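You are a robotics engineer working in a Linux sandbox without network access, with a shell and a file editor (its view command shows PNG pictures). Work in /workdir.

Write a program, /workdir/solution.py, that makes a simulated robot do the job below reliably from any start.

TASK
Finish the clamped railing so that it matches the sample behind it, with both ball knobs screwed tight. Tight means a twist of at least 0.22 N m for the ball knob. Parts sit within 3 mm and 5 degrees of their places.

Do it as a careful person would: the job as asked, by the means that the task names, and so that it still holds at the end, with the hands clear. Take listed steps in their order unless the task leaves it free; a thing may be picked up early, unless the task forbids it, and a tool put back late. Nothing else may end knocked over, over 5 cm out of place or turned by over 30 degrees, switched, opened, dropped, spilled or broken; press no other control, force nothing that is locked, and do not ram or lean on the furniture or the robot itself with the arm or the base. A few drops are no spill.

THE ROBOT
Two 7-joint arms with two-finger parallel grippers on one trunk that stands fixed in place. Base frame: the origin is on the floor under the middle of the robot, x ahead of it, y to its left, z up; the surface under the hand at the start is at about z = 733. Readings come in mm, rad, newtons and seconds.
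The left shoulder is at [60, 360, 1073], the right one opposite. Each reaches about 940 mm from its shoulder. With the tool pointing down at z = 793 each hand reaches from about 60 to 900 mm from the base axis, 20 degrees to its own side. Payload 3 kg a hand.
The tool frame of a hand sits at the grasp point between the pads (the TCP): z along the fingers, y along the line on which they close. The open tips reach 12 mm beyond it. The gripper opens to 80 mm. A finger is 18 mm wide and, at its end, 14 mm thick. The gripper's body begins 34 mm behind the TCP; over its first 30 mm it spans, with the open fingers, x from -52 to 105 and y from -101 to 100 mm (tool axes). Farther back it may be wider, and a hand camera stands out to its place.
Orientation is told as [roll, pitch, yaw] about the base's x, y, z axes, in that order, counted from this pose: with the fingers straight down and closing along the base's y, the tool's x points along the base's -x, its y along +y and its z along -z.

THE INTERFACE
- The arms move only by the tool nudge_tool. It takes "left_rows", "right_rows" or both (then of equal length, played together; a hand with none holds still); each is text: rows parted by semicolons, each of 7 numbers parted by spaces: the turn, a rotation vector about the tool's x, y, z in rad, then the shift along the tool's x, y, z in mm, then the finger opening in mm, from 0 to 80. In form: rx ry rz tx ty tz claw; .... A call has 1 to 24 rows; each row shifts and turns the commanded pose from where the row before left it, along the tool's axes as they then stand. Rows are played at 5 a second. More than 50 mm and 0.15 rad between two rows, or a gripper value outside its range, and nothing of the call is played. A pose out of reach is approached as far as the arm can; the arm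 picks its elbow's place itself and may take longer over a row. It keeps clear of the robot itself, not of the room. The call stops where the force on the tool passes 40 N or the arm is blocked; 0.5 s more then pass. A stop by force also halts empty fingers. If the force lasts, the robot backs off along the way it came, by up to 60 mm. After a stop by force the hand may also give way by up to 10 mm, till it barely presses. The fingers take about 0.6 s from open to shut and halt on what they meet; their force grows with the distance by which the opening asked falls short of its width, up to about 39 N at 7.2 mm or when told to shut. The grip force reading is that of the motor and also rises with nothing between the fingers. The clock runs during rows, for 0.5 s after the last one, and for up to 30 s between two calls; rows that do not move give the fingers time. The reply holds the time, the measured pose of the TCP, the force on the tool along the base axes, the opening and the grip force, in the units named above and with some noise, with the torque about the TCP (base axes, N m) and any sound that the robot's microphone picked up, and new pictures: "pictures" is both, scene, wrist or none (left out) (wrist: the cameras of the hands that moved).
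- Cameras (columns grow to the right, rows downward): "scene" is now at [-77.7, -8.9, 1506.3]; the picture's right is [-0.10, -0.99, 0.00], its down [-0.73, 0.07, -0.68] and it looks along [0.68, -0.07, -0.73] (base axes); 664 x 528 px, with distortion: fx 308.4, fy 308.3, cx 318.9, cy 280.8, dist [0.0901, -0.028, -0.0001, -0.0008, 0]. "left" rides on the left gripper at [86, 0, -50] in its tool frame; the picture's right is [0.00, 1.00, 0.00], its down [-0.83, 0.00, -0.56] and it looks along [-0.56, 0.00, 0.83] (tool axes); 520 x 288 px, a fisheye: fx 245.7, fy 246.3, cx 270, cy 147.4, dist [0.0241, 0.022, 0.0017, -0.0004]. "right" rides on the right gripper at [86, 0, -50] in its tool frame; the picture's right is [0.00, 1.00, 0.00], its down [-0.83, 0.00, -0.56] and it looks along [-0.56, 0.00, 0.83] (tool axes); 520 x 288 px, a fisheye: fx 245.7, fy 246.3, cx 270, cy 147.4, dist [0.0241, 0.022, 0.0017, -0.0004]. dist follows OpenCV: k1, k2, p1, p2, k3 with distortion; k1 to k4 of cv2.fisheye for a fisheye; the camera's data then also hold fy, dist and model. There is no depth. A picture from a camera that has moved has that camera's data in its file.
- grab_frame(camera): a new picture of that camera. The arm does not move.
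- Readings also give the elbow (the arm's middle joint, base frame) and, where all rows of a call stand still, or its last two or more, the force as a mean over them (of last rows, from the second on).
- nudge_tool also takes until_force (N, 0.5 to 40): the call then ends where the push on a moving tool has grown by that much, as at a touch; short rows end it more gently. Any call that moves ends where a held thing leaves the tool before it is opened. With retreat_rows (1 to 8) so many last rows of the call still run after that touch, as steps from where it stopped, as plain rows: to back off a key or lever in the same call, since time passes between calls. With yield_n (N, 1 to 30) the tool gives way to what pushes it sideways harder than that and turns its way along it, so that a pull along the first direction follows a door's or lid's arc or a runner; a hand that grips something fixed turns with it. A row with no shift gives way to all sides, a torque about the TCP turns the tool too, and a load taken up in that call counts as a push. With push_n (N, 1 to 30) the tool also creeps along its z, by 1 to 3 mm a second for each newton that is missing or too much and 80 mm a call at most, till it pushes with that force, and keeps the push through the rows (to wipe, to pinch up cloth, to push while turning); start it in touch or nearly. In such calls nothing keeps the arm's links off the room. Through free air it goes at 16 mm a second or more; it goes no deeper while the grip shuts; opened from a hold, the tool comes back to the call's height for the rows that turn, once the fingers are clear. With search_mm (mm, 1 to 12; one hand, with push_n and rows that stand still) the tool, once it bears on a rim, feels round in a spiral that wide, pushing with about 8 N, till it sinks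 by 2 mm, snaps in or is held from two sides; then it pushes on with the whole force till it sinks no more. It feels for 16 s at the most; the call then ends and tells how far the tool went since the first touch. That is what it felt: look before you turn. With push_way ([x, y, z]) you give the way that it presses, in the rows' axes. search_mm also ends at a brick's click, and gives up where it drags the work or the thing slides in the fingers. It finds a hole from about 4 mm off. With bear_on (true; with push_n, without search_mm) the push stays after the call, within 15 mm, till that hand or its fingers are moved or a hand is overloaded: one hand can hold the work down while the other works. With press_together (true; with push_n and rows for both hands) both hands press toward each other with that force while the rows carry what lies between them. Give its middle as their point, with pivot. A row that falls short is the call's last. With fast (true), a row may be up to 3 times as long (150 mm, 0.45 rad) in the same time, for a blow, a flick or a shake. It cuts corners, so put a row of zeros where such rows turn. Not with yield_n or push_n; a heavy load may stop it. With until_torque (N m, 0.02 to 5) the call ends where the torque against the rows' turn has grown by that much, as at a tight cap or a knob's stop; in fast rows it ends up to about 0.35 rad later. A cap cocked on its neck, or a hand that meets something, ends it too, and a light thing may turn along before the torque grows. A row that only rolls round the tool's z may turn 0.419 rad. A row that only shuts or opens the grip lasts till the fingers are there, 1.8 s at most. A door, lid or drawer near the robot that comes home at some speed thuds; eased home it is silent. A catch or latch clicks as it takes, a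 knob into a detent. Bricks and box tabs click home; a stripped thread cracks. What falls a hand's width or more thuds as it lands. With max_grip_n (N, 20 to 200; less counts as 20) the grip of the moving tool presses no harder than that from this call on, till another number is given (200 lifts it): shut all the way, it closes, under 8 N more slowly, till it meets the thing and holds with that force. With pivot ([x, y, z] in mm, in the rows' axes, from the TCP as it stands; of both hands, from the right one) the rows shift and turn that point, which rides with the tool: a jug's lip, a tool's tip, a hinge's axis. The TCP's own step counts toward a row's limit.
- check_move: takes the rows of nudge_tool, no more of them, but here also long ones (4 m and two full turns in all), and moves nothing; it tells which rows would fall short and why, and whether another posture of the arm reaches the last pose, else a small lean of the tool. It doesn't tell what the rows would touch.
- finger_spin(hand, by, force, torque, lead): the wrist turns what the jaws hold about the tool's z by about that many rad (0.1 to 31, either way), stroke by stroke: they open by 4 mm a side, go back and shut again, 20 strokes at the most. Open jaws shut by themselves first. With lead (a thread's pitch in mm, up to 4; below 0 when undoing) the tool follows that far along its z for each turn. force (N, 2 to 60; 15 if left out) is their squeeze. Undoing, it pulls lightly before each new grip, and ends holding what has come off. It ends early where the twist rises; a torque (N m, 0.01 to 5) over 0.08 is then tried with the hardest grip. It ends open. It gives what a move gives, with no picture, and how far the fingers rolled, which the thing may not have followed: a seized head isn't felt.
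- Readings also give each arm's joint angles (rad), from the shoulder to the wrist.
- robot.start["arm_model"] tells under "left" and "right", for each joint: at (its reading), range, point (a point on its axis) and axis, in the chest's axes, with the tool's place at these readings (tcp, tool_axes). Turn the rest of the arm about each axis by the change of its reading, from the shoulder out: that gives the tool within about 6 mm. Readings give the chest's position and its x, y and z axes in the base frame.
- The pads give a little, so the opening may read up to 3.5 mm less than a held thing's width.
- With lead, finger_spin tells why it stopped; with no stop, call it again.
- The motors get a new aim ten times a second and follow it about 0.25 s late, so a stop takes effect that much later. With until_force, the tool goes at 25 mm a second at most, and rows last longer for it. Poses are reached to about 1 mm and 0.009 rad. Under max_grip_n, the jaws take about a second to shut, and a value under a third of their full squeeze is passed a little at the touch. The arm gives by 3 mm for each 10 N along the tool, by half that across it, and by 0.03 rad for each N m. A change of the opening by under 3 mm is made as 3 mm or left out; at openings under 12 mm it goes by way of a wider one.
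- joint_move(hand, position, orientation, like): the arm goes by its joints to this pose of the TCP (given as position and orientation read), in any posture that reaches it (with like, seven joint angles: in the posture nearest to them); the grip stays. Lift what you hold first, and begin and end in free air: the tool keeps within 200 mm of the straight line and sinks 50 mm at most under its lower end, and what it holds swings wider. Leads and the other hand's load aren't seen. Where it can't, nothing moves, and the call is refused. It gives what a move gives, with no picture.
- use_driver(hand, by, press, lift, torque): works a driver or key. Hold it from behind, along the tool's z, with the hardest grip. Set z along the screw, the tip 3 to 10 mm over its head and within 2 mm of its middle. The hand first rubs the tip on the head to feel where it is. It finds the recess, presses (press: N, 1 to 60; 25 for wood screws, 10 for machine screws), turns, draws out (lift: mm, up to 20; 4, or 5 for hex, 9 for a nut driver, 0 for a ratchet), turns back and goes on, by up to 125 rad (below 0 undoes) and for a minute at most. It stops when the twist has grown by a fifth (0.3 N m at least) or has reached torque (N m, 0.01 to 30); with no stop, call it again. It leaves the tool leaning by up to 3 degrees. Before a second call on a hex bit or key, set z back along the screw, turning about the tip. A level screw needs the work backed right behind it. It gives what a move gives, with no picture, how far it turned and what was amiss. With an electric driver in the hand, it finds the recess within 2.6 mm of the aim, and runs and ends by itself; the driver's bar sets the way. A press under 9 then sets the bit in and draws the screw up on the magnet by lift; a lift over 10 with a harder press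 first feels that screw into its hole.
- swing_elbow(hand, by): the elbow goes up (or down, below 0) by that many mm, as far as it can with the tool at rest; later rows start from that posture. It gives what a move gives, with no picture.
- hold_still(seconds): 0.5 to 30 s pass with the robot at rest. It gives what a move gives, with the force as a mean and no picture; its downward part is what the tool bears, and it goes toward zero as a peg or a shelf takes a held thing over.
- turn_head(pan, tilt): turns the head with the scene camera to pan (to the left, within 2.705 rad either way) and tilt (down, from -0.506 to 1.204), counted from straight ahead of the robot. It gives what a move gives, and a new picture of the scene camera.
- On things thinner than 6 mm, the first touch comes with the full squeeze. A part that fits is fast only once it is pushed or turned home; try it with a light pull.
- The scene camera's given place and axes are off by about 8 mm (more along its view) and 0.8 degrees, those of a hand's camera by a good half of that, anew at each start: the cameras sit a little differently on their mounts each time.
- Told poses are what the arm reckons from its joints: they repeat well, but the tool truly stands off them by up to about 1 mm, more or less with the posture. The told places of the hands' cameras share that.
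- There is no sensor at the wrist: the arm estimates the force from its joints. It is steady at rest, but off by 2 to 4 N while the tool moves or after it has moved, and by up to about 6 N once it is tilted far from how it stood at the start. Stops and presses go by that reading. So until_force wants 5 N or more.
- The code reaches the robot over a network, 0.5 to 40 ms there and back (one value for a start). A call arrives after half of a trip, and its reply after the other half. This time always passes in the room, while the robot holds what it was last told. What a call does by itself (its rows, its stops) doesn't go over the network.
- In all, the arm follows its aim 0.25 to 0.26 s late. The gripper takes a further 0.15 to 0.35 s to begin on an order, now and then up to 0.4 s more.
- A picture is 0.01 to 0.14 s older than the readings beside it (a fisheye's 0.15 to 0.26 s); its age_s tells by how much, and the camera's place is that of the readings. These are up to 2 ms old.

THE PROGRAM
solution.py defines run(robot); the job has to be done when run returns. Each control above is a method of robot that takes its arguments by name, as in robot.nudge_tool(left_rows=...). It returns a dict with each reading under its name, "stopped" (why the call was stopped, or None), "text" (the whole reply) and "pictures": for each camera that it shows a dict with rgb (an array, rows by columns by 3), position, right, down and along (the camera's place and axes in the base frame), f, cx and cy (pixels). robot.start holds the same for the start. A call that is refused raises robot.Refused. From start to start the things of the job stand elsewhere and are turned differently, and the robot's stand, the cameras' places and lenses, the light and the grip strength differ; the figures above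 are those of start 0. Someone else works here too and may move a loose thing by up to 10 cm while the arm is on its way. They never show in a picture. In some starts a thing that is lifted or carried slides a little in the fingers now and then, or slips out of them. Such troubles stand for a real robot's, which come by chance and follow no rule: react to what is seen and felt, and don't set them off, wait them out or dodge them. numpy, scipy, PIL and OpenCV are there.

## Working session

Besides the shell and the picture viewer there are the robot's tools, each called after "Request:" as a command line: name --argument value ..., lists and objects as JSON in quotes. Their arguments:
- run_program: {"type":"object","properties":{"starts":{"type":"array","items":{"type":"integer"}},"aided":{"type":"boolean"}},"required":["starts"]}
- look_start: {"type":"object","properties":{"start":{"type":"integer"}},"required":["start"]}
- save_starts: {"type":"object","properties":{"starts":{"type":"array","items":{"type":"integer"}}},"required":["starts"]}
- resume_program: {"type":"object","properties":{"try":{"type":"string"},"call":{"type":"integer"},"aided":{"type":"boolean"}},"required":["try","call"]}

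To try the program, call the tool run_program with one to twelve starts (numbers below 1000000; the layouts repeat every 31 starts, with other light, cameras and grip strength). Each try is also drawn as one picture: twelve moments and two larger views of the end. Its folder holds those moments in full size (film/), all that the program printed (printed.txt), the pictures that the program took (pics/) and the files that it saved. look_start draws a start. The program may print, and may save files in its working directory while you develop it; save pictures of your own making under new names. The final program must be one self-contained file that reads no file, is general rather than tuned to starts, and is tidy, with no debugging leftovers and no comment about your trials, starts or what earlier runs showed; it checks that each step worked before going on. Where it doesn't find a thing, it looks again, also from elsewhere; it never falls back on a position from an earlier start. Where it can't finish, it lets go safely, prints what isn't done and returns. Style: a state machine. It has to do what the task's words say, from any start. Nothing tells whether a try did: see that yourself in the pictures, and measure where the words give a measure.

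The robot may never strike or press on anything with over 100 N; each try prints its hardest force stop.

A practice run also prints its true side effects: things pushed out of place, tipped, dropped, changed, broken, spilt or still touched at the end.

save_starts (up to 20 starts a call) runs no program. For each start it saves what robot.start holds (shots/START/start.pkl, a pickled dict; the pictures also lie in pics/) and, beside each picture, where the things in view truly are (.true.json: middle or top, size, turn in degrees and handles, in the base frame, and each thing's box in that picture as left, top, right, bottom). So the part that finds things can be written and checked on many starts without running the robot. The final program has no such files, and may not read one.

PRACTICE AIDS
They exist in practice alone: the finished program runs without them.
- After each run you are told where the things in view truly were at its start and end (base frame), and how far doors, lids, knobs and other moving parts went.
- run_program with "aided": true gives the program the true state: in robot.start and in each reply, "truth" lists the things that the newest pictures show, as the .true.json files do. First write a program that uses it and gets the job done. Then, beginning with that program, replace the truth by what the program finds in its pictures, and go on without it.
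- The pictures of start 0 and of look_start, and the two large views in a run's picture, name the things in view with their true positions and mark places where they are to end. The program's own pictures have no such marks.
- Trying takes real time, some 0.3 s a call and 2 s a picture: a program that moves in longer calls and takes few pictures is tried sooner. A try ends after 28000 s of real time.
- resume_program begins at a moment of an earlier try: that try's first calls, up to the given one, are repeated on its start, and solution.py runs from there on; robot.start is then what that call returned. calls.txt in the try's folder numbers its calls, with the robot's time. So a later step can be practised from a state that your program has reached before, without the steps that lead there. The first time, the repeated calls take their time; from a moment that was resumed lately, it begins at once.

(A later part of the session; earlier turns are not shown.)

```bash
cd /workdir/dev/src; cat 04*.py 05*.py
```

```text
# ---------------------------------------------------------------- finding things

def tint_at(views, points, colour):
    """How much some points show a colour, in each view; and in which views they can be seen."""
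    shown, seen = [], []
    for view in views:
        pixels, inside = view.project(points)
        shown.append(view.sample(pixels, view.tinted(colour)))
        seen.append(inside)
    return np.array(shown), np.array(seen)


def distinct_best(poses, scores, count, apart):
    best = []
    for k in np.argsort(-scores)[:4000]:
        if all(np.linalg.norm(place(poses[k]) - place(other)) > apart for other in best):
            best.append(poses[k])
        if len(best) == count:
            break
    return best


def likely_poses(views, poses, inside, outside, colour, count):
    """The poses at which some points of a thing show its colour most, and points beside it least."""
    shown, seen = tint_at(views, carried(poses, np.concatenate([inside, outside])), colour)
    mean = (shown * seen).sum(0) / (seen.sum(0) + 0.2)
    return distinct_best(poses, mean[:, :len(inside)].mean(1) - mean[:, len(inside):].mean(1), count, 25)


def crosswise_poses(xs, ys, height):
    x, y, yaw = grid(xs, ys, np.radians(np.arange(60, 121, 6))).T
    return pose(np.stack([x, y, 0 * x + height], 1), yawed(yaw))


FRAME_INSIDE = np.concatenate([grid(np.arange(-140, 141, 56), [0], [-8]), grid([-POST_X, POST_X], [0], [30, 80, 130])])
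FRAME_OUTSIDE = np.concatenate([grid([-215, -140, 140, 215], [0], [70, 125]), grid([-120, 0, 120], [45], [-FRAME_FOOT])])


def find_frame(view):
    """The frame's pose in a picture of the whole table, or None."""
    height = TABLE + FRAME_FOOT
    poses = crosswise_poses(np.arange(500, 900, 12), np.arange(-600, 601, 12), height)
    fits = [fit_shape(FRAME, guess, [view], solids([]), level_prior(height), (20, 14, 9, 6))
            for guess in likely_poses([view], poses, FRAME_INSIDE, FRAME_OUTSIDE, "brown", 5)]
    best = max(fits, key=lambda fit: fit.support)
    return best.pose if best.support > 0.55 and best.count > 100 else None


def find_sample(views, frame):
    """The pose of the finished railing that stands behind the frame, or None."""
    height = TABLE + SAMPLE_FOOT
    x, y, _ = place(frame)
    poses = crosswise_poses(x + np.arange(130, 450, 12), y + np.arange(-350, 351, 12), height)
    inside = np.concatenate([FRAME_INSIDE, grid(np.arange(-160, 161, 64), [0], [163]), grid([-POST_X, POST_X], [0], [204])])
    outside = np.concatenate([grid([-222, -145, 145, 222], [0], [80, 115]), grid([-120, 0, 120], [0], [205])])
    boxes = solids([Thing(FRAME, frame)])
    fits = [fit_shape(SAMPLE, guess, views, boxes, level_prior(height, give=2), (18, 12, 7, 4))
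            for guess in likely_poses(views[:1], poses, inside, outside, "brown", 3)]
    best = max(fits, key=lambda fit: fit.support)
    return best.pose if best.support > 0.45 else None


def read_sample(views, sample, boxes):
    """The shape of the sample's baluster in each slot and whether its foot is down; None if unclear."""
    def share(points, colour):
        shown, seen = tint_at(views, points, colour)
        weights = np.array([inside * ~hidden(view.eye, points, joined(boxes, view.robot_boxes)) / view.mm_per_pixel(points) ** 2
                            * (abs(unit(view.eye - points[0]) @ sample[:3, 0]) < 0.6) for view, inside in zip(views, seen)])
        return (shown * weights).sum() / weights.sum() if weights.sum() > 0.2 else np.nan

    pattern = []
    for x in SLOT_X:
        middle = carried(sample, grid([x], [0], np.arange(40, 101, 10)))
        brown, teal = share(middle, "brown"), share(middle, "teal")
        low, high = (share(carried(sample, grid([x - 12.5, x + 12.5], [0], 75 + s + np.arange(-8, 9, 4))), "brown") for s in (-31, 31))
        if teal > brown + 0.3:
            pattern.append((BOBBIN, True))
        elif brown > teal + 0.3 and abs(low - high) > 0.2:
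            pattern.append((VASE, low > high))
        else:
            return None
    return pattern


def settle(shape, guess, views, boxes, reaches=(12, 7, 4, 2.5)):
    """Fits a loose part: as resting on the table, unless its edges show that it is propped up or tilted."""
    free = fit_shape(shape, guess, views, boxes, near_prior(guess, 15, 0.3), reaches)
    if shape in LYING and abs(guess[2, 2]) < 0.7:
        height, rise = LYING[shape]
    else:
        height, rise = STANDING.get(shape, guess[2, 3] - TABLE), 1
    level = fit_shape(shape, guess if free.support < 0.6 else free.pose, views, boxes, level_prior(TABLE + height, rise), reaches[1:])
    return level if level.count >= 0.93 * free.count else free


class TableMap:
    """The colours that some views show just above the table, without the things already known."""
    CELL, HEIGHT = 3.0, TABLE + 16

    def __init__(self, views, centre, known):
        self.views, self.corner = views, centre[:2] - [450, 660]
        self.size = (290, 440)
        points = grid(*[self.corner[k] + self.CELL * np.arange(self.size[k]) for k in (0, 1)], [self.HEIGHT])
        self.points = points.reshape(*self.size, 3)
        self.tints, self.weights = {colour: [] for colour in CHROMA}, []
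        for view in views:
            pixels, seen = view.project(self.points)
            for colour, maps in self.tints.items():
                maps.append(view.sample(pixels, view.tinted(colour)))
            steepness = unit(view.eye - self.points)[..., 2]
            self.weights.append((seen * ramp(steepness, 0.2, 0.7) / view.mm_per_pixel(self.points)).astype(np.float32))
            self.blank(view, self.weights[-1], carried(view.robot_boxes[0], view.robot_boxes[1][:, None] * grid(*[(-1, 1)] * 3)))
        for thing in known:
            self.explain(thing)

    def blank(self, view, weights, pieces):
        eye = view.eye
        for corners in pieces:
            if corners[:, 2].min() < eye[2] - 10:
                stretch = (eye[2] - self.HEIGHT) / np.maximum(eye[2] - corners[:, 2:], 10)
                cells = (eye[:2] + (corners[:, :2] - eye[:2]) * stretch - self.corner) / self.CELL
                hull = cv2.convexHull(np.round(cells[:, ::-1]).astype(np.int32))
                cv2.fillConvexPoly(weights, hull, 0)
                cv2.polylines(weights, [hull], True, 0, 2)

    def explain(self, thing):
        for view, weights in zip(self.views, self.weights):
            self.blank(view, weights, [carried(thing.pose, piece.corners) for piece in thing.shape.pieces])

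    def evidence(self, colour):
        """From -1 where the views deny a thing of this colour to 1 where they all show one; 0 if unseen."""
        total = sum(self.weights)
        shown = sum(w * t for w, t in zip(self.weights, self.tints[colour]))
        return (2 * shown / (shown + 2.5 * (total - shown) + 1e-6) - 1) * total / (total + 0.05)

    def guesses(self, shape, colour, lying, count):
        """The resting poses at which a shape covers most of a colour and has least of it round it."""
        evidence, best, best_yaw = self.evidence(colour), np.full(self.size, -np.inf), np.zeros(self.size)
        radius = int(np.abs(shape.skin).max() / self.CELL) + 6
        yaws = [0] if shape is KNOB else np.radians(np.arange(0, 360, 6) if shape is VASE else np.arange(0, 180, 4))
        for yaw in yaws:
            body, at = np.zeros((2 * radius + 1,) * 2, np.float32), resting(shape, 0, 0, yaw, lying)
            for piece in shape.pieces:
                if piece.colour == colour:
                    cells = carried(at, piece.corners)[:, 1::-1] / self.CELL + radius
                    cv2.fillConvexPoly(body, cv2.convexHull(np.round(cells).astype(np.int32)), 1)
            ring = cv2.dilate(body, np.ones((9, 9))) - cv2.dilate(body, np.ones((3, 3)))
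            score = cv2.filter2D(evidence, -1, body / body.sum() - 0.5 * ring / ring.sum(), borderType=cv2.BORDER_CONSTANT)
            best_yaw[score > best], best = yaw, np.maximum(best, score)
        near = np.flatnonzero(best > 0.15)
        if not len(near):
            return []
        x, y, _ = self.points.reshape(-1, 3)[near].T
        return distinct_best(resting(shape, x, y, best_yaw.ravel()[near], lying), best.ravel()[near], count, 30)

    def standing_guesses(self, colour, height, count, known):
        """Places where a baluster of this colour may stand with its middle at a height."""
        feet = self.points[::2, ::2] * [1, 1, 0] + height * UP
        shown, seen = tint_at(self.views, feet[:, :, None] + grid([0], [0], [-55, -22, 0, 22, 65]), colour)
        score = ((shown * seen).sum(0) / (seen.sum(0) + 0.5)).mean(-1)
        score -= 1.5 * cv2.GaussianBlur(score, (0, 0), 6)
        boxes, halves = solids(known)
        taken = (np.abs(carried(inverse(boxes), feet.reshape(-1, 3))) < halves[:, None] + 15).all(-1).any(0)
        return distinct_best(pose(feet.reshape(-1, 3)), np.where(taken, -1, score.ravel()), count, 30)


def overlaps(shape, at, things):
    """Whether the core of a part at this pose would lie inside other things."""
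    boxes, halves = solids(things)
    inner = carried(inverse(boxes), carried(at, place(shape.middles)))
    return (np.abs(inner) < halves[:, None] - 3).all(-1).any(0).mean() > 0.2


def trusted(fit):
    return fit.support > 0.55 and fit.count >= 25


def guesses_for(shape, table, known):
    """Poses at which to try a shape, in each way in which it can rest."""
    colour = shape.pieces[-1].colour
    guesses = table.guesses(shape, colour, shape in (VASE, BOBBIN), 3)
    if shape is BOBBIN:
        return table.standing_guesses(colour, TABLE + STANDING[BOBBIN], 3, known) + guesses
    if shape is VASE:
        return guesses + [pose(place(g), yawed(np.pi) @ axes(g)) for g in guesses]
    if shape is KNOB:
        return guesses + [resting(KNOB, *place(g)[:2], yaw, True) for g in guesses[:2] for yaw in np.arange(6) * np.pi / 3]
    return guesses


def nearest_views(views, position, count=7):
    return sorted(views, key=lambda view: np.linalg.norm(view.eye - position) + 1e4 * (not view.project(position)[1]))[:count]


def find_parts(views, frame, known, wanted):
    """Finds things of the wanted shapes on the table, the plainest first."""
    table, found, wanted = TableMap(views, place(frame), known), [], list(wanted)
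    for least, shape in itertools.product((0.75, 0.55, 0.55), (BOBBIN, LONG_RACK, SHORT_RACK, RAIL, KNOB, VASE)):
        while shape in wanted:
            boxes, fits = solids(known + found), []
            for guess in guesses_for(shape, table, known + found):
                fit = settle(shape, guess, nearest_views(views, place(guess)), boxes)
                if trusted(fit) and fit.support > least and not overlaps(shape, fit.pose, known + found):
                    fits.append(fit)
                    if shape is not VASE or fit.support > 0.85:
                        break
            if not fits:
                break
            found.append(Thing(shape, max(fits, key=lambda fit: fit.support).pose))
            table.explain(found[-1])
            wanted.remove(shape)
    return found
# ---------------------------------------------------------------- room to move in

LINK_GAP = 6.0


class Terrain:
    """The heights of things over the table, once for each of several margins round them."""
    MARGINS = np.array([1, 2.5, 4, 7, 12, 20, 35])
    CORNER, CELLS = np.array([200, -1000]), np.array([1000, 1900])

    def __init__(self, things):
        self.boxes = solids(things)
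        self.heights = np.full((len(self.MARGINS), *self.CELLS), 15, np.uint16)
        ring = yawed(np.linspace(0, 2 * np.pi, 16, endpoint=False))[:, :2, 0]
        corners = [carried(t.pose, piece.corners) for t in things for piece in t.shape.pieces]
        for points in sorted(corners, key=lambda c: c[:, 2].max()):
            foot = cv2.convexHull((points[:, :2] - self.CORNER).astype(np.float32))
            for margin, layer in zip(self.MARGINS, self.heights):
                wide = (foot + (margin - 0.5) * ring).reshape(-1, 2)[:, ::-1]
                height = 10 * max(points[:, 2].max() - TABLE + margin, 1.5)
                cv2.fillConvexPoly(layer, cv2.convexHull(np.round(wide * 8).astype(np.int32)), height, shift=3)

    def room(self, clouds):
        """The widest margin that each cloud of points keeps from the things; 0 where it touches."""
        cells = np.clip(np.round(clouds[..., :2] - self.CORNER).astype(np.int32), 0, self.CELLS - 1)
        index = (cells[..., 0] * self.CELLS[1] + cells[..., 1]).reshape(-1, clouds.shape[-2])
        heights = 10 * (clouds[..., 2] - TABLE).reshape(index.shape)
        room, left = np.zeros(len(index)), np.arange(len(index))
        for margin, layer in zip(self.MARGINS, self.heights):
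            left = left[(heights[left] > layer.ravel()[index[left]]).all(1)]
            room[left] = margin
        return room.reshape(clouds.shape[:-2])

    def link_room(self, links):
        """How far the balls that stand for an arm's links keep from the things and the table."""
        room = links[..., 2] - TABLE
        for box, half in zip(*self.boxes):
            if box[2, 3] + np.abs(box[2, :3]) @ half > links[..., 2].min(initial=np.inf) - 100:
                outside = np.maximum(np.abs((links - place(box)) @ axes(box)) - half, 0)
                room = np.minimum(room, np.linalg.norm(outside, axis=-1))
        return (room - Arm.BALLS[:, -1]).min(-1)


# ---------------------------------------------------------------- an arm

class Arm:
    """Predicts the postures that the arm takes when its tool is led along a path."""
    NEUTRAL = np.array([0, -0.2, 0, 2.2, 0, 1.15, 0])
    STRETCHED_ELBOW = 0.62
    # Offsets from the wrist toward the elbow, the bulge of the forearm, the tool's axis and its tip; radius.
    BALLS = np.array([(384, 0, 0, 0, 65), (300, 0, 0, 0, 62), (230, 0, 0, 0, 60), (170, 25, 0, 0, 58), (110, 65, 0, 0, 48),
                      (55, 82, 0, 0, 46), (0, 85, 0, 0, 54), (0, 40, 0, 0, 52), (0, 0, 0, 0, 52), (0, 0, 44, 0, 50),
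                      (0, 0, 88, -40, 48), (0, 0, 88, 10, 50), (0, 0, 88, 60, 48)])

    def __init__(self, model, chest):
        self.zero, self.limits = np.array(model["at"]), np.array(model["range"])
        self.limits[3, 0] = self.STRETCHED_ELBOW
        self.points = carried(chest, np.array(model["point"]))
        self.axes = unit(np.array(model["axis"]) @ axes(chest).T)
        self.tool = chest @ pose(model["tcp"], np.array(model["tool_axes"]).T)
        self.skews = np.cross(np.eye(3), self.axes[:, None])
        self.shoulder = self.points[0]
        self.neutral = np.append(self.NEUTRAL[:6], self.limits[6].mean())
        tool, _, joint_axes = self.forward(self.neutral[None])
        self.middle_yaw = np.arctan2(-tool[0, 1, 0], -tool[0, 0, 0])
        self.yaw_signs = np.sign(joint_axes[0, [0, 6], 2])

    def forward(self, joints):
        """Tool poses, and a point on and the direction of each joint's axis."""
        rotation, shift = np.tile(np.eye(3), (len(joints), 1, 1)), np.zeros((len(joints), 3))
        points, directions = np.empty((2, len(joints), 7, 3))
        angles = (joints - self.zero).T[:, :, None, None]
        for k, (skew, sine, cosine) in enumerate(zip(self.skews, np.sin(angles), np.cos(angles))):
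            points[:, k], directions[:, k] = rotation @ self.points[k] + shift, rotation @ self.axes[k]
            rotation = rotation @ (np.eye(3) + sine * skew + (1 - cosine) * (skew @ skew))
            shift = points[:, k] - rotation @ self.points[k]
        return pose(shift, rotation) @ self.tool, points, directions

    def approach(self, joints, goals, rounds):
        """Least joint motion toward the goal poses; also gives how far off they remain, in mm."""
        for _ in range(rounds):
            tools, points, directions = self.forward(joints)
            twist = np.cross(axes(tools), axes(goals), axis=1).sum(2) / 2
            error = np.concatenate([(place(goals) - place(tools)) / 1000, twist], 1)
            slopes = np.concatenate([np.cross(directions, place(tools)[:, None] - points) / 1000, directions], 2)
            damped = np.swapaxes(slopes, 1, 2) @ slopes + 2e-5 * np.eye(6)
            step = (slopes @ np.linalg.solve(damped, error[..., None]))[..., 0]
            joints = joints + step / np.maximum(1, np.abs(step).max(1, keepdims=True) / 0.35)
        return joints, np.linalg.norm(error * [1000, 1000, 1000, 200, 200, 200], axis=1)

    def slack(self, joints):
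        return np.minimum(joints - self.limits[:, 0], self.limits[:, 1] - joints).min(-1)

    def links(self, joints):
        """The middles of the balls that stand for the forearm and the wrist."""
        tools, points, directions = self.forward(joints)
        wrist, tip, side = points[:, 5], tools[:, :3, 2], np.sign(self.shoulder[1])
        ways = [side * directions[:, 4], -side * directions[:, 5], unit(np.cross(tip, np.cross(place(tools) - wrist, tip))), tip]
        return wrist[:, None] + self.BALLS[:, :4] @ np.stack(ways, 1)

    def bearing(self, positions):
        return np.arctan2(positions[..., 1] - self.shoulder[1], positions[..., 0] - self.shoulder[0])

    def course(self, tools):
        """Poses as position, lean from straight down, and yaw within the wrist's range."""
        lean = shortest_turn(-UP, tools[..., :3, 2])
        level = turn(-lean) @ axes(tools)
        middle = self.middle_yaw + self.bearing(place(tools))
        yaw = middle + wrapped(np.arctan2(-level[..., 1, 0], -level[..., 0, 0]) - middle)
        return np.concatenate([place(tools), lean[..., :2], yaw[..., None]], -1)

    @staticmethod
    def poses(course):
        lean = np.concatenate([course[..., 3:5], 0 * course[..., :1]], -1)
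        return pose(course[..., :3], turn(lean) @ yawed(course[..., 5]) @ TOOL_DOWN)

    def drawn_in(self, course, height):
        """The same yaw with the tool straight down at an easy reach, where it can roll freely."""
        out = course[..., :2] - self.shoulder[:2]
        easy = course.copy()
        easy[..., :2] = self.shoulder[:2] + unit(out) * np.clip(np.linalg.norm(out, axis=-1, keepdims=True), 400, 620)
        easy[..., 2], easy[..., 3:5] = height, 0
        return easy

    def solve(self, tools):
        """Postures for poses, as reached from the neutral one, and their slack (below 0: out of reach)."""
        goal = self.course(tools)
        easy, bearing = self.drawn_in(goal, 1000), self.bearing(goal)
        joints = np.tile(self.neutral, (len(goal), 1))
        joints[:, [0, 6]] += self.yaw_signs * np.stack([bearing, goal[:, 5] - bearing - self.middle_yaw], 1)
        for share in np.linspace(0, 1, 7):
            joints, _ = self.approach(joints, self.poses(easy + share * (goal - easy)), 2)
        joints, miss = self.approach(joints, tools, 4)
        return joints, np.where(miss < 1, self.slack(joints), -1)

    def follow(self, joints, path):
        """The postures along a path, or None where the arm cannot keep to it."""
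        least, postures = min(0.02, self.slack(joints) - 0.03), [joints[None]]
        for goal in path:
            posture, miss = self.approach(postures[-1], goal[None], 3)
            if miss[0] > 3 or self.slack(posture[0]) < least or np.abs(posture - postures[-1]).max() > 0.5:
                return None
            postures.append(posture)
        return np.concatenate(postures[1:])


def steps_along(corners, stride, twist):
    """A course through some corners, cut into steps of at most stride mm and twist rad."""
    steps = []
    for a, b in zip(corners, corners[1:]):
        spin = np.linalg.norm(b[3:5] - a[3:5]) + abs(b[5] - a[5])
        count = int(np.ceil(max(np.linalg.norm(b[:3] - a[:3]) / stride, spin / twist)))
        steps += [a + (b - a) * k / count for k in range(1, count + 1)]
    return np.array(steps or corners[-1:])


def clear_of_arm(links, tools, other_arm):
    """Whether an arm's links and hand keep away from the points along the other arm."""
    own = np.concatenate([links, carried(tools, np.array([[0, -60, -60], [0, 60, -60], [60, 0, -40]]))], 1)
    return np.linalg.norm(own[:, :, None] - other_arm, axis=-1).min((1, 2)) > 170


def find_route(arm, joints, start, goal, cloud, terrain, other_arm, pace):
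    """The shortest of some ways up, over and down that the arm can follow with room all round."""
    first, last = arm.course(start), arm.course(goal)
    lowest = max(first[2], last[2])

    def raised(course, height):
        return np.concatenate([course[:2], [max(height, course[2])], course[3:]])

    ways = [[first, last]]
    for height in [lowest, lowest + 40] + [h for h in (920, 1000, 1070, 1130, 1200) if h > lowest + 60]:
        for up, down in itertools.product((height, first[2] + 40, 0), (height, last[2] + 40, 0)):
            ends = raised(first, min(up, height)), raised(last, min(down, height))
            easy = arm.drawn_in(first, height), arm.drawn_in(last, height)
            ways += [[first, ends[0], *middle, ends[1], last] for middle in ([], easy[:1], easy[1:], easy)]
    distinct = {np.round(steps_along(way, 60, 0.3), 1).tobytes(): way for way in ways}
    fallback = None
    for way in sorted(distinct.values(), key=lambda way: len(steps_along(way, 20, 0.06))):
        fine = steps_along(way, 16, 0.08)
        passing = np.minimum(*(np.abs((fine - end) * [1, 1, 0, 200, 200, 200]).max(1) for end in (first, last)))
        clouds = carried(arm.poses(fine), cloud)
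        room = np.minimum(terrain.room(clouds), clouds[..., 2].min(1) - TABLE)
        if (room < np.minimum(7, passing / 4 - 1)).any():
            continue
        roomy = (room >= np.minimum(20, passing / 4 - 1)).all()
        if fallback is not None and not roomy:
            continue
        path = arm.poses(steps_along(way, *pace))
        postures = arm.follow(joints, path)
        if postures is None:
            continue
        links = arm.links(postures)
        if (terrain.link_room(links) > LINK_GAP).all() and clear_of_arm(links, path, other_arm)[len(path) // 8:].all():
            if roomy:
                return path
            fallback = path
    return fallback
```

```bash
cd /workdir/dev/src; cat 06*.py 07*.py
```

```text
# ---------------------------------------------------------------- ways to grip a part

@dataclass(eq=False)
class Grip:
    """The tool's pose in a part's axes, the width between the pads, and how much this grip is liked."""
    tool: np.ndarray
    width: float
    merit: float
    pitch: float
    along: float


def grips_on(shape, choices, back=2.0, to_shape=np.eye(4)):
    """Grips at places along a part's axis, pitched toward its foot, that keep the hand off the part."""
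    grips = []
    for (along, degrees, merit), flip in itertools.product(choices, (1, -1)):
        pitch = np.radians(degrees)
        z, x = -np.array([np.cos(pitch), 0, np.sin(pitch)]), flip * np.array([np.sin(pitch), 0, -np.cos(pitch)])
        tool = to_shape @ pose(along * UP - back * z, np.array([x, np.cross(z, x), z]).T)
        points = carried(inverse(tool), shape.edges[:, 0])
        if not any(((points > low - 3) & (points < high + 3)).all(1).any() for low, high in HAND_BODY):
            width = 2 * np.abs(points[(np.abs(points[:, 0]) < 10.5) & (points[:, 2] < 12), 1]).max()
            grips.append(Grip(tool, width, merit - back / 15, pitch, along))
    return grips


def baluster_grips(shape, places):
    """The usual grips on a baluster, and shallow ones for where it lies hemmed in."""
    crosswise = [(along, degrees, merit - abs(degrees) / 100) for along, merit in places for degrees in range(-30, 31, 15)]
    usual = grips_on(shape, crosswise + [(71, 45, 0), (-71, -45, -0.5), (71, 60, 0), (71, 75, 0), (71, 90, 0.2)])
    return usual, grips_on(shape, crosswise, 6.0)


GRIPS, SHALLOW_GRIPS = {}, {}
GRIPS[VASE], SHALLOW_GRIPS[VASE] = baluster_grips(VASE, [(-31, 0.3), (0, 0), (36, 0), (71, -0.3), (-71, -0.3)])
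GRIPS[BOBBIN], SHALLOW_GRIPS[BOBBIN] = baluster_grips(BOBBIN, [(0, 0.3), (42, 0), (71, -0.3)])
GRIPS[KNOB] = grips_on(KNOB, [(0, degrees, degrees / 180) for degrees in (45, 60, 75, 90)])
GRIPS[RAIL] = grips_on(RAIL, [(along, degrees, -abs(along) / 60 - abs(degrees) / 40)
                              for along in range(-60, 61, 20) for degrees in (0, -10, 10, -20, 20, -30, 30)],
                       to_shape=pose(rotation=np.array([[0, 0, 1], [0, -1, 0], [1, 0, 0]])))
SAME_POSES = {BOBBIN: [pose(), pose(rotation=turn([np.pi, 0, 0]))], RAIL: [pose(), pose(rotation=yawed(np.pi))]}
GAPS = (2.5, 4, 7, 12)


def pressing_grips(places):
    """Shut fingertips set on a lying baluster, with their end, or an edge of it, level across the baluster."""
    down, grips = pose(rotation=turn([0, -np.pi / 2, 0])), []
    for (along, radius, merit), (yaw, pitch) in itertools.product(places, grid(np.arange(24) * np.pi / 12, np.arange(-2, 3) / 4)):
        if not pitch or abs(np.cos(yaw)) > 0.45:
            tip = pose([radius, 0, along], turn([yaw, 0, 0]) @ turn([0, pitch, 0])) @ down
            edge = -9 * np.sign(np.round(tip[0, 0], 3))
            grips.append(Grip(tip @ pose([-edge, 0, -12]), 0, merit - abs(pitch) - abs(np.sin(yaw)) / 2, pitch, along))
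    return grips


PRESSES = {VASE: pressing_grips([(-31, 17, 0), (71, 13, -0.7)]), BOBBIN: pressing_grips([(0, 14, 0)])}


def fitting_grips(seat):
    """The grips with which a part can be put into its seat."""
    grips, up = GRIPS[seat.shape], seat.local[2, 2]
    if seat.shape is KNOB:
        return [g for g in grips if g.pitch > 1.5]
    return grips if seat.shape is RAIL else [g for g in grips if up * g.along > 60 and up * g.pitch > 0.5]


def upright(at):
    return np.abs(at[..., 2, 2]) > 0.8


def spun_level(at):
    """A round part's pose, spun about its axis till its x axis points as far up as it can."""
    return at @ pose(rotation=yawed(np.arctan2(at[..., 2, 1], at[..., 2, 0])))


def spins(shape, at, coarse=False):
    """The turns about its axis by which a grip on a part can be shifted."""
    if not shape.round:
        degrees = [0]
    elif upright(at).all():
        degrees = np.arange(0, 360, 45 if coarse else 10)
    else:
        degrees = [0] if coarse else np.arange(-30, 31, 6)
    return pose(rotation=yawed(np.radians(degrees)))


def off_table(tools):
    """Draws tools back along their fingers, by a few mm at most, till the tips clear the table."""
    tips = carried(tools, grid([-9, 9], [-30, 30], [12]))[..., 2].min(-1)
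    back = np.clip((TABLE + 3.5 - tips) / np.maximum(-tools[..., 2, 2], 0.3), 0, 6)
    return shifted(tools, -back[..., None] * tools[..., :3, 2])


def way_out(tools):
    """The steepest way up in the plane of the pads."""
    return unit(UP - tools[..., :3, 1] * tools[..., 2, 1, None])


def footprint(shape, poses):
    """A part's points, brought down to where anything that stands beside it is met."""
    return carried(poses, shape.cloud) * [1, 1, 0] + (TABLE + 12) * UP


@dataclass
class Hold:
    """A hand at a grip on a part."""
    hand: str
    grip: Grip
    part_pose: np.ndarray
    tool: np.ndarray
    opening: float
    score: float


GOOD, FAIR = 1.0, 0.5


def best_score(holds):
    return max((hold.score for hold in holds), default=-np.inf)


class Planner:
    """Finds holds on parts, and free spots on the table from which a part can be fitted."""

    def __init__(self, arms):
        self.arms, self.failed = arms, []

    @staticmethod
    def ease(tools, width, terrain):
        """How far hands may be off before they touch anything, and the opening that allows most."""
        ease, opening = np.zeros(len(tools)), np.zeros(len(tools))
        left = np.flatnonzero((tools[:, 2, 2] < -0.45) & (terrain.room(carried(tools, finger_cloud(width + 5))) > 0))
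        body = carried(tools[left], BODY_CLOUD)
        body_room = np.minimum(terrain.room(body), 2 * (body[..., 2].min(1, initial=np.inf) - TABLE - 2))
        for gap in np.minimum(GAPS, (80 - width) / 2):
            fingers = terrain.room(carried(tools[left], finger_cloud(width + 2 * gap)))
            room = np.minimum(np.minimum(fingers, body_room), gap)
            better = room > ease[left]
            ease[left[better]], opening[left[better]] = room[better], width + 2 * gap
        return ease, opening

    def rate(self, hand, tools, ease, terrain, lift):
        """Scores for tool poses that the arm reaches, also lift mm higher; minus infinity for the others."""
        arm, scores = self.arms[hand], np.full(len(tools), -np.inf)
        left = np.flatnonzero((ease > 0) & (np.linalg.norm(place(tools) - arm.shoulder, axis=1) < 1000))
        if len(left):
            joints, slack = arm.solve(tools[left])
            above, miss = arm.approach(joints, shifted(tools[left], lift * UP), 4)
            slack = np.where(miss < 1, np.minimum(slack, arm.slack(above)), -1)
            room = terrain.link_room(arm.links(joints)) - LINK_GAP
            good = (slack > 0.04) & (room > 2)
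            merit = (np.log(ease[left]) + 0.7 * np.log(np.clip(slack, 0.01, 0.4) / 0.4) + 0.5 * np.log(np.clip(room, 1, 25) / 25)
                     - np.abs(tools[left, 2, 1]) - 0.1 * np.abs(joints[:, [2, 4, 6]]).sum(1))
            scores[left[good]] = merit[good]
        for failed in self.failed:
            scores -= 0.8 * (np.abs((tools - failed) * [50, 50, 50, 1]).max((1, 2)) < 20)
        return scores

    def holds(self, shape, at, terrain, grips=None, hands=HANDS, each=1):
        """The best hold or holds of each hand with each grip on a part at a pose, best first."""
        starts = at @ np.array(SAME_POSES.get(shape, [pose()]))
        starts = spun_level(starts) if shape.round else starts
        grips = GRIPS[shape] if grips is None else grips
        poses = (starts[:, None] @ spins(shape, at)).reshape(-1, 4, 4)
        tools = off_table(poses @ np.array([grip.tool for grip in grips])[:, None])
        ease, opening = np.swapaxes([self.ease(t, grip.width, terrain) for t, grip in zip(tools, grips)], 0, 1)
        holds = []
        for hand in hands:
            scores = self.rate(hand, tools.reshape(-1, 4, 4), ease.ravel(), terrain, 35).reshape(ease.shape)
            holds += [Hold(hand, grip, poses[k], tools[g, k], opening[g, k], scores[g, k] + grip.merit)
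                      for g, grip in enumerate(grips) for k in np.argsort(-scores[g])[:each] if scores[g, k] > -np.inf]
        return sorted(holds, key=lambda hold: -hold.score)

    def best_at(self, hold, shape, spots, terrain):
        """The best score of a hold's hand and grip on a part at each of some spots."""
        turns = spins(shape, spots, coarse=True)
        tools = off_table(spots[:, None] @ turns @ hold.grip.tool).reshape(-1, 4, 4)
        ease = self.ease(tools, hold.grip.width, terrain)[0]
        return self.rate(hold.hand, tools, ease * (ease >= 4), terrain, 35).reshape(len(spots), -1).max(1)

    def picks(self, part, terrain):
        """The holds on a loose part; the shallow ones too where the usual ones are poor."""
        holds = self.holds(part.shape, part.pose, terrain)
        if best_score(holds) < GOOD and part.shape in SHALLOW_GRIPS and not upright(part.pose):
            holds += self.holds(part.shape, part.pose, terrain, SHALLOW_GRIPS[part.shape])
        return sorted(holds, key=lambda hold: -hold.score)

    @staticmethod
    def free_spots(shape, frame, terrain):
        """Resting poses on the table before the frame, with room round the part; and that room."""
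        yaws = {KNOB: [0], RAIL: [-30, -15, 0, 15, 30, 150, 165, 180, 195, 210]}.get(shape, range(0, 360, 30))
        x, y, yaw = grid(np.arange(-400, 401, 40), np.arange(80, 340, 30), np.radians(yaws)).T
        spots = frame @ shifted(resting(shape, x, y, yaw, shape in PRESSES), -place(frame)[2] * UP)
        clouds = footprint(shape, spots)
        room = terrain.room(clouds)
        local = carried(inverse(frame), clouds)
        free = (room >= 20) & (np.abs(local[..., 0]).max(1) < 470) & (local[..., 1].max(1) < 350)
        return spots[free], room[free]

    def way_stations(self, part, holds, fits, frame, terrain):
        """Pairs of a hold and a spot to lay the part with it, best where one of the fits takes it up again."""
        spots, room = self.free_spots(part.shape, frame, terrain)
        if not len(spots):
            return []
        later = np.max([self.best_at(fit, part.shape, spots, terrain) + fit.score for fit in fits] + [0 * room - 20], axis=0)
        later += np.log(room) - np.linalg.norm(place(spots) - place(part.pose), axis=1) / 600
        options = []
        for hold in holds:
            near = np.linalg.norm(place(spots)[:, :2] - self.arms[hold.hand].shoulder[:2], axis=1) < 800
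            best = np.argsort(np.where(near, -later, np.inf))[:200]
            scores = self.best_at(hold, part.shape, spots[best], terrain) + later[best] + 3 * hold.score
            options += [(scores[k], hold, spots[best[k]]) for k in np.argsort(-scores)[:12] if scores[k] > -np.inf]
        return [option[1:] for option in sorted(options, key=lambda option: -option[0])]

    def better_places(self, part, terrain, least):
        """Shifts along and across a lying baluster to where its best pick scores over least, the best first."""
        across = unit(np.cross(part.pose[:3, 2], UP))
        ways = np.array([np.cross(UP, across), across])
        shifts = grid(np.arange(-240, 241, 30), (-60, -48, -36, -28, -20, -14, -8, 0, 8, 14, 20, 28, 36, 48, 60))
        costs, places = np.abs(shifts) @ [1 / 300, 1 / 70], []
        for shift, cost in zip(shifts[np.argsort(costs)][1:], np.sort(costs)[1:]):
            if len(places) >= 12 and GOOD + 0.5 - cost < places[11][0]:
                break
            room = terrain.room(footprint(part.shape, shifted(part.pose, np.linspace(0, shift @ ways, 9))))
            if room[-1] >= 2.5 and room.min() >= min(room[0], 1):
                score = best_score(self.picks(Thing(part.shape, shifted(part.pose, shift @ ways)), terrain))
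                if score > least:
                    places.append((min(score, GOOD + 0.5) - cost, shift[:, None] * ways))
                    places.sort(key=lambda entry: -entry[0])
        return [shift for _, shift in places]

    def shoves(self, part, terrain, least):
        """Presses that drag and roll a lying baluster toward a better place, with the fingers' way and the baluster's."""
        grips = PRESSES[part.shape]
        tools = spun_level(part.pose) @ np.array([grip.tool for grip in grips])
        for drag, roll in self.better_places(part, terrain, least):
            crosswise = np.abs(tools[:, :3, 1] @ unit(np.cross(part.pose[:3, 2], UP)))
            tracks = np.where([grip.pitch == 0 for grip in grips], 10 + 6 * crosswise, 16 * crosswise)
            shares = np.minimum(1, tracks / (np.linalg.norm(roll) + 1e-6))[:, None]
            starts, strokes = shifted(tools, -shares * roll / 2), shares * (drag + 2 * roll)
            stages = np.array([starts, shifted(starts, strokes)] + [shifted(tools, k * (drag + roll) / 4) for k in range(1, 5)])
            ease = np.minimum(terrain.room(carried(stages, hand_cloud(0))).min(0), 12)
            ease = np.tile(ease * (ease > 1), len(stages))
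            options = []
            for hand in HANDS:
                merits = self.rate(hand, stages.reshape(-1, 4, 4), ease, terrain, 35).reshape(len(stages), -1).min(0)
                options += [(Hold(hand, grip, part.pose, start, 0, merit + grip.merit), stroke, share * (drag + roll))
                            for grip, start, merit, stroke, share in zip(grips, starts, merits, strokes, shares) if merit > -np.inf]
            yield from sorted(options, key=lambda option: -option[0].score)[:3]
# ---------------------------------------------------------------- the robot

FREE_PACE, LOADED_PACE, SLOW_PACE = (40, 0.13), (28, 0.1), (10, 0.05)


class Rig:
    """Keeps the readings and the commanded poses, and turns paths into rows."""

    def __init__(self, robot):
        self.robot, self.readings = robot, dict(robot.start)
        chest = pose(self.readings["chest position"], np.array(self.readings["chest axes"]).T)
        self.arms = {hand: Arm(self.readings["arm_model"][hand], chest) for hand in HANDS}
        self.cameras = {name: Camera(np.repeat([5, 0.009] if name in HANDS else [10, 0.015], 3))
                        for name in HANDS + ("scene",)}
        self.aims = {hand: self.tool(hand) for hand in HANDS}
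        self.openings = {hand: min(self.width(hand), 80) for hand in HANDS}
        pictures = self.readings["pictures"]
        self.mounts = {hand: inverse(self.tool(hand)) @ told_pose(pictures[hand]) for hand in HANDS}
        for name, picture in pictures.items():
            self.view(name, picture)

    def call(self, control, **arguments):
        try:
            reply = getattr(self.robot, control)(**arguments)
        except self.robot.Refused as refusal:
            raise Setback(f"{control} was refused: {refusal}") from None
        self.readings.update(reply)
        return reply

    def tool(self, hand):
        rotation = Rotation.from_euler("xyz", self.readings[f"{hand}_orientation"]).as_matrix()
        return pose(self.readings[f"{hand}_position"], rotation @ TOOL_DOWN)

    def joints(self, hand):
        return np.array(self.readings[f"{hand}_joint angles"], float)

    def width(self, hand):
        return self.readings[f"{hand}_gripper_width"]

    def force(self, hand):
        return np.array(self.readings[f"{hand}_contact_force"], float)

    def other_arm(self, hand):
        """Points along the arm and across the hand that is not this one."""
        other = other_hand(hand)
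        across = carried(self.tool(other), np.array([[0, -60, -60], [0, 60, -60], [60, 0, -40]]))
        return np.concatenate([self.arms[other].links(self.joints(other)[None])[0], across])

    def view(self, name, picture):
        boxes = [hand_boxes(self.tool(hand), self.width(hand)) for hand in HANDS]
        for hand in set(HANDS) - {name}:
            arm = self.arms[hand]
            links = arm.links(self.joints(hand)[None])[0]
            links = np.concatenate([links, np.linspace(arm.shoulder, links[0], 4)[:-1]])
            boxes += [(pose(links), np.full((len(links), 3), 65.0)),
                      (self.tool(hand)[None] @ pose([70, 0, -60]), np.array([[40.0, 18, 28]]))]
        told = self.tool(name) @ self.mounts[name] if name in HANDS else told_pose(picture)
        return View(picture, told, self.cameras[name], joined(*boxes))

    def look(self, name):
        return self.view(name, self.call("grab_frame", camera=name)["pictures"][name])

    def settle_aim(self, hand, aim):
        """The commanded pose cannot be far from the measured one; after a stop it is not known otherwise."""
        tool = self.tool(hand)
        gap = inverse(tool) @ aim
        shift, spin = place(gap), turn_vector(axes(gap))
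        believed = np.linalg.norm(shift) < 2.5 and np.linalg.norm(spin) < 0.02
        self.aims[hand] = tool @ pose(np.clip(shift, -0.8, 0.8), turn(np.clip(spin, -0.005, 0.005))) if believed else tool

    def play(self, hand, path, opening=None, **options):
        """Leads the tool through some poses and lets it come to rest; gives why it stopped, if it did."""
        if opening is not None:
            self.openings[hand] = float(np.clip(opening, 0, 80))
        path = list(path)
        path += [path[-1] if path else self.aims[hand]] * 2
        while path:
            part, path = path[:24], path[24:]
            steps = inverse(np.array([self.aims[hand]] + part[:-1])) @ np.array(part)
            rows = "; ".join(" ".join(f"{x:.5f}" for x in (*spin, *shift, self.openings[hand]))
                             for spin, shift in zip(turn_vector(axes(steps)), place(steps)))
            stopped = self.call("nudge_tool", **{f"{hand}_rows": rows}, **options)["stopped"]
            self.settle_aim(hand, self.tool(hand) if stopped else part[-1])
            if stopped:
                return stopped
        return None

    def glide(self, hand, goal, pace=SLOW_PACE, **options):
        """A straight move; gives why it stopped, if it did."""
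        start = self.aims[hand]
        shift, spin = place(goal) - place(start), turn_vector(axes(goal) @ axes(start).T)
        count = int(np.ceil(max(np.linalg.norm(shift) / pace[0], np.linalg.norm(spin) / pace[1], 1)))
        shares = np.arange(1, count + 1)[:, None] / count
        return self.play(hand, pose(place(start) + shares * shift, turn(shares * spin) @ axes(start)), **options)

    def grip(self, hand, *openings):
        """Moves only the fingers, through these openings."""
        self.openings[hand] = float(np.clip(openings[-1], 0, 80))
        rows = "; ".join(f"0 0 0 0 0 0 {opening:.1f}" for opening in np.clip(openings + openings[-1:] * 3, 0, 80))
        self.call("nudge_tool", **{f"{hand}_rows": rows})

    def holding(self, hand):
        return self.openings[hand] == 0 and self.width(hand) > 7

    def miss(self, hand, goal):
        """How far the tool is from a pose, with 0.01 rad counted as 1 mm."""
        gap = inverse(goal) @ self.tool(hand)
        return max(np.linalg.norm(place(gap)), 100 * np.linalg.norm(turn_vector(axes(gap))))

    def route(self, hand, goal, terrain, load=None, opening=None):
        cloud = hand_cloud(self.width(hand))
        if opening is not None:
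            cloud = np.concatenate([cloud, finger_cloud(opening)])
        if load is not None:
            cloud = np.concatenate([cloud, load])
        return find_route(self.arms[hand], self.joints(hand), self.aims[hand], goal, cloud, terrain,
                          self.other_arm(hand), FREE_PACE if load is None else LOADED_PACE)

    def reaches(self, hand, stops, terrain, load=None, opening=None):
        """Whether there is a route to the first of some poses, and the arm can go straight on through the others."""
        path, arm = self.route(hand, stops[0], terrain, load, opening), self.arms[hand]
        if path is None:
            return False
        last_stretch = arm.poses(steps_along(arm.course(np.array(stops)), *SLOW_PACE))
        if not terrain.room(carried(last_stretch, BODY_CLOUD)).all():
            return False
        postures = arm.follow(self.joints(hand), np.concatenate([path, last_stretch]))
        return postures is not None and (terrain.link_room(arm.links(postures)) > LINK_GAP).all()

    def travel(self, hand, goal, terrain, load=None, opening=None):
        """Takes the hand, and the points of its load, to a pose through free air; False if there is no way."""
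        path = self.route(hand, goal, terrain, load, opening)
        if path is None:
            return False
        stopped = self.play(hand, path, opening)
        if not stopped and 2 < self.miss(hand, goal) < 40:
            stopped = self.glide(hand, goal)
        if stopped or self.miss(hand, goal) > 4:
            raise Setback(f"the {hand} hand did not get there: {stopped or 'it fell short'}")
        return True

    def rest_pose(self, hand):
        arm = self.arms[hand]
        side = np.sign(arm.shoulder[1])
        return arm.poses(np.array([arm.shoulder[0] + 330, arm.shoulder[1] + side * 230, 1140, 0, 0, side * 0.3]))

    def park(self, hand, terrain):
        """Takes a hand to its side of the table, and the arm to an easy posture."""
        rest, arm = self.rest_pose(hand), self.arms[hand]
        easy = arm.solve(rest[None])[0][0]
        if self.miss(hand, rest) > 5 and not self.travel(hand, rest, terrain, opening=80):
            high = arm.course(self.aims[hand])
            high[:3] = arm.drawn_in(high, 1180)[:3]
            self.glide(hand, shifted(self.aims[hand], 60 * UP), until_force=15)
            self.glide(hand, arm.poses(high), LOADED_PACE)
        if np.abs(self.joints(hand) - easy).max() > 0.25 and place(self.tool(hand))[2] > 1100:
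            angles = Rotation.from_matrix(axes(rest) @ TOOL_DOWN).as_euler("xyz")
            self.call("joint_move", hand=hand, position=place(rest).tolist(), orientation=angles.tolist(), like=easy.tolist())
            self.settle_aim(hand, rest)
        if self.miss(hand, rest) > 30:
            raise Setback(f"the {hand} hand did not get back to its side")

    def viewpoints(self, hand, points, distance, terrain, boxes, earlier):
        """Tool poses from which a hand's camera sees some points, best first; unlike the earlier views if it can."""
        arm, target = self.arms[hand], points.mean(0)
        leans = [(0, 0)] + [size * yawed(a)[:2, 0] for size in (0.3, 0.6) for a in np.arange(6) * np.pi / 3]
        course = np.array([[0, 0, 0, *lean, yaw] for lean in leans for yaw in np.arange(12) * np.pi / 6])
        rotations = axes(arm.poses(course))
        sight = rotations @ unit(np.array([-0.46, 0, 0.89]))
        ranges = distance * np.array([1, 1.25, 1.55, 1.9])[:, None, None]
        tools = pose(target - ranges * sight - rotations @ place(HAND_CAMERA), rotations).reshape(-1, 4, 4)
        tools = tools[(place(tools)[:, 0] > 300) & (terrain.room(carried(tools, hand_cloud(80)[::2])) >= 20)
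                      & (place(tools)[:, 2] > TABLE + 90)]
        if len(tools):
            joints, slack = arm.solve(tools)
            links = arm.links(joints)
            tools = tools[(slack > 0.15) & (terrain.link_room(links) > 25) & clear_of_arm(links, tools, self.other_arm(hand))]
        if not len(tools):
            return tools
        cameras = tools @ HAND_CAMERA
        x, y, z = np.moveaxis(carried(inverse(cameras), points), -1, 0)
        seen = (np.abs(np.arctan2(x, np.hypot(y, z))) < 0.85) & (np.abs(np.arctan2(y, z) + 0.08) < 0.43)
        seen &= ~hidden(place(cameras)[:, None], points, boxes)
        score = 4 * seen.mean(1) - 1.5 * np.log(np.linalg.norm(place(cameras) - target, axis=1) / distance)
        score -= 0.5 * angle_between(tools[:, :3, 2], -UP)
        score -= np.linalg.norm((arm.course(tools) - arm.course(self.aims[hand])) * [1, 1, 1, 200, 200, 150], axis=1) / 900
        if earlier:
            apart = [angle_between(place(cameras) - target, view.eye - target)
                     + 0.5 * np.linalg.norm(turn_vector(axes(cameras) @ axes(view.pose).T), axis=1) for view in earlier]
            score += 2 * np.minimum(np.min(apart, axis=0), 1.3)
        return tools[np.argsort(-score)]

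    def look_at(self, hand, points, distance, terrain, boxes, earlier=()):
        """A picture of some points by a hand's camera, or None if the hand finds no place for it."""
        for tool in self.viewpoints(hand, points, distance, terrain, boxes, earlier)[:6]:
            if self.travel(hand, tool, terrain, opening=80):
                return self.look(hand)
        return None
```

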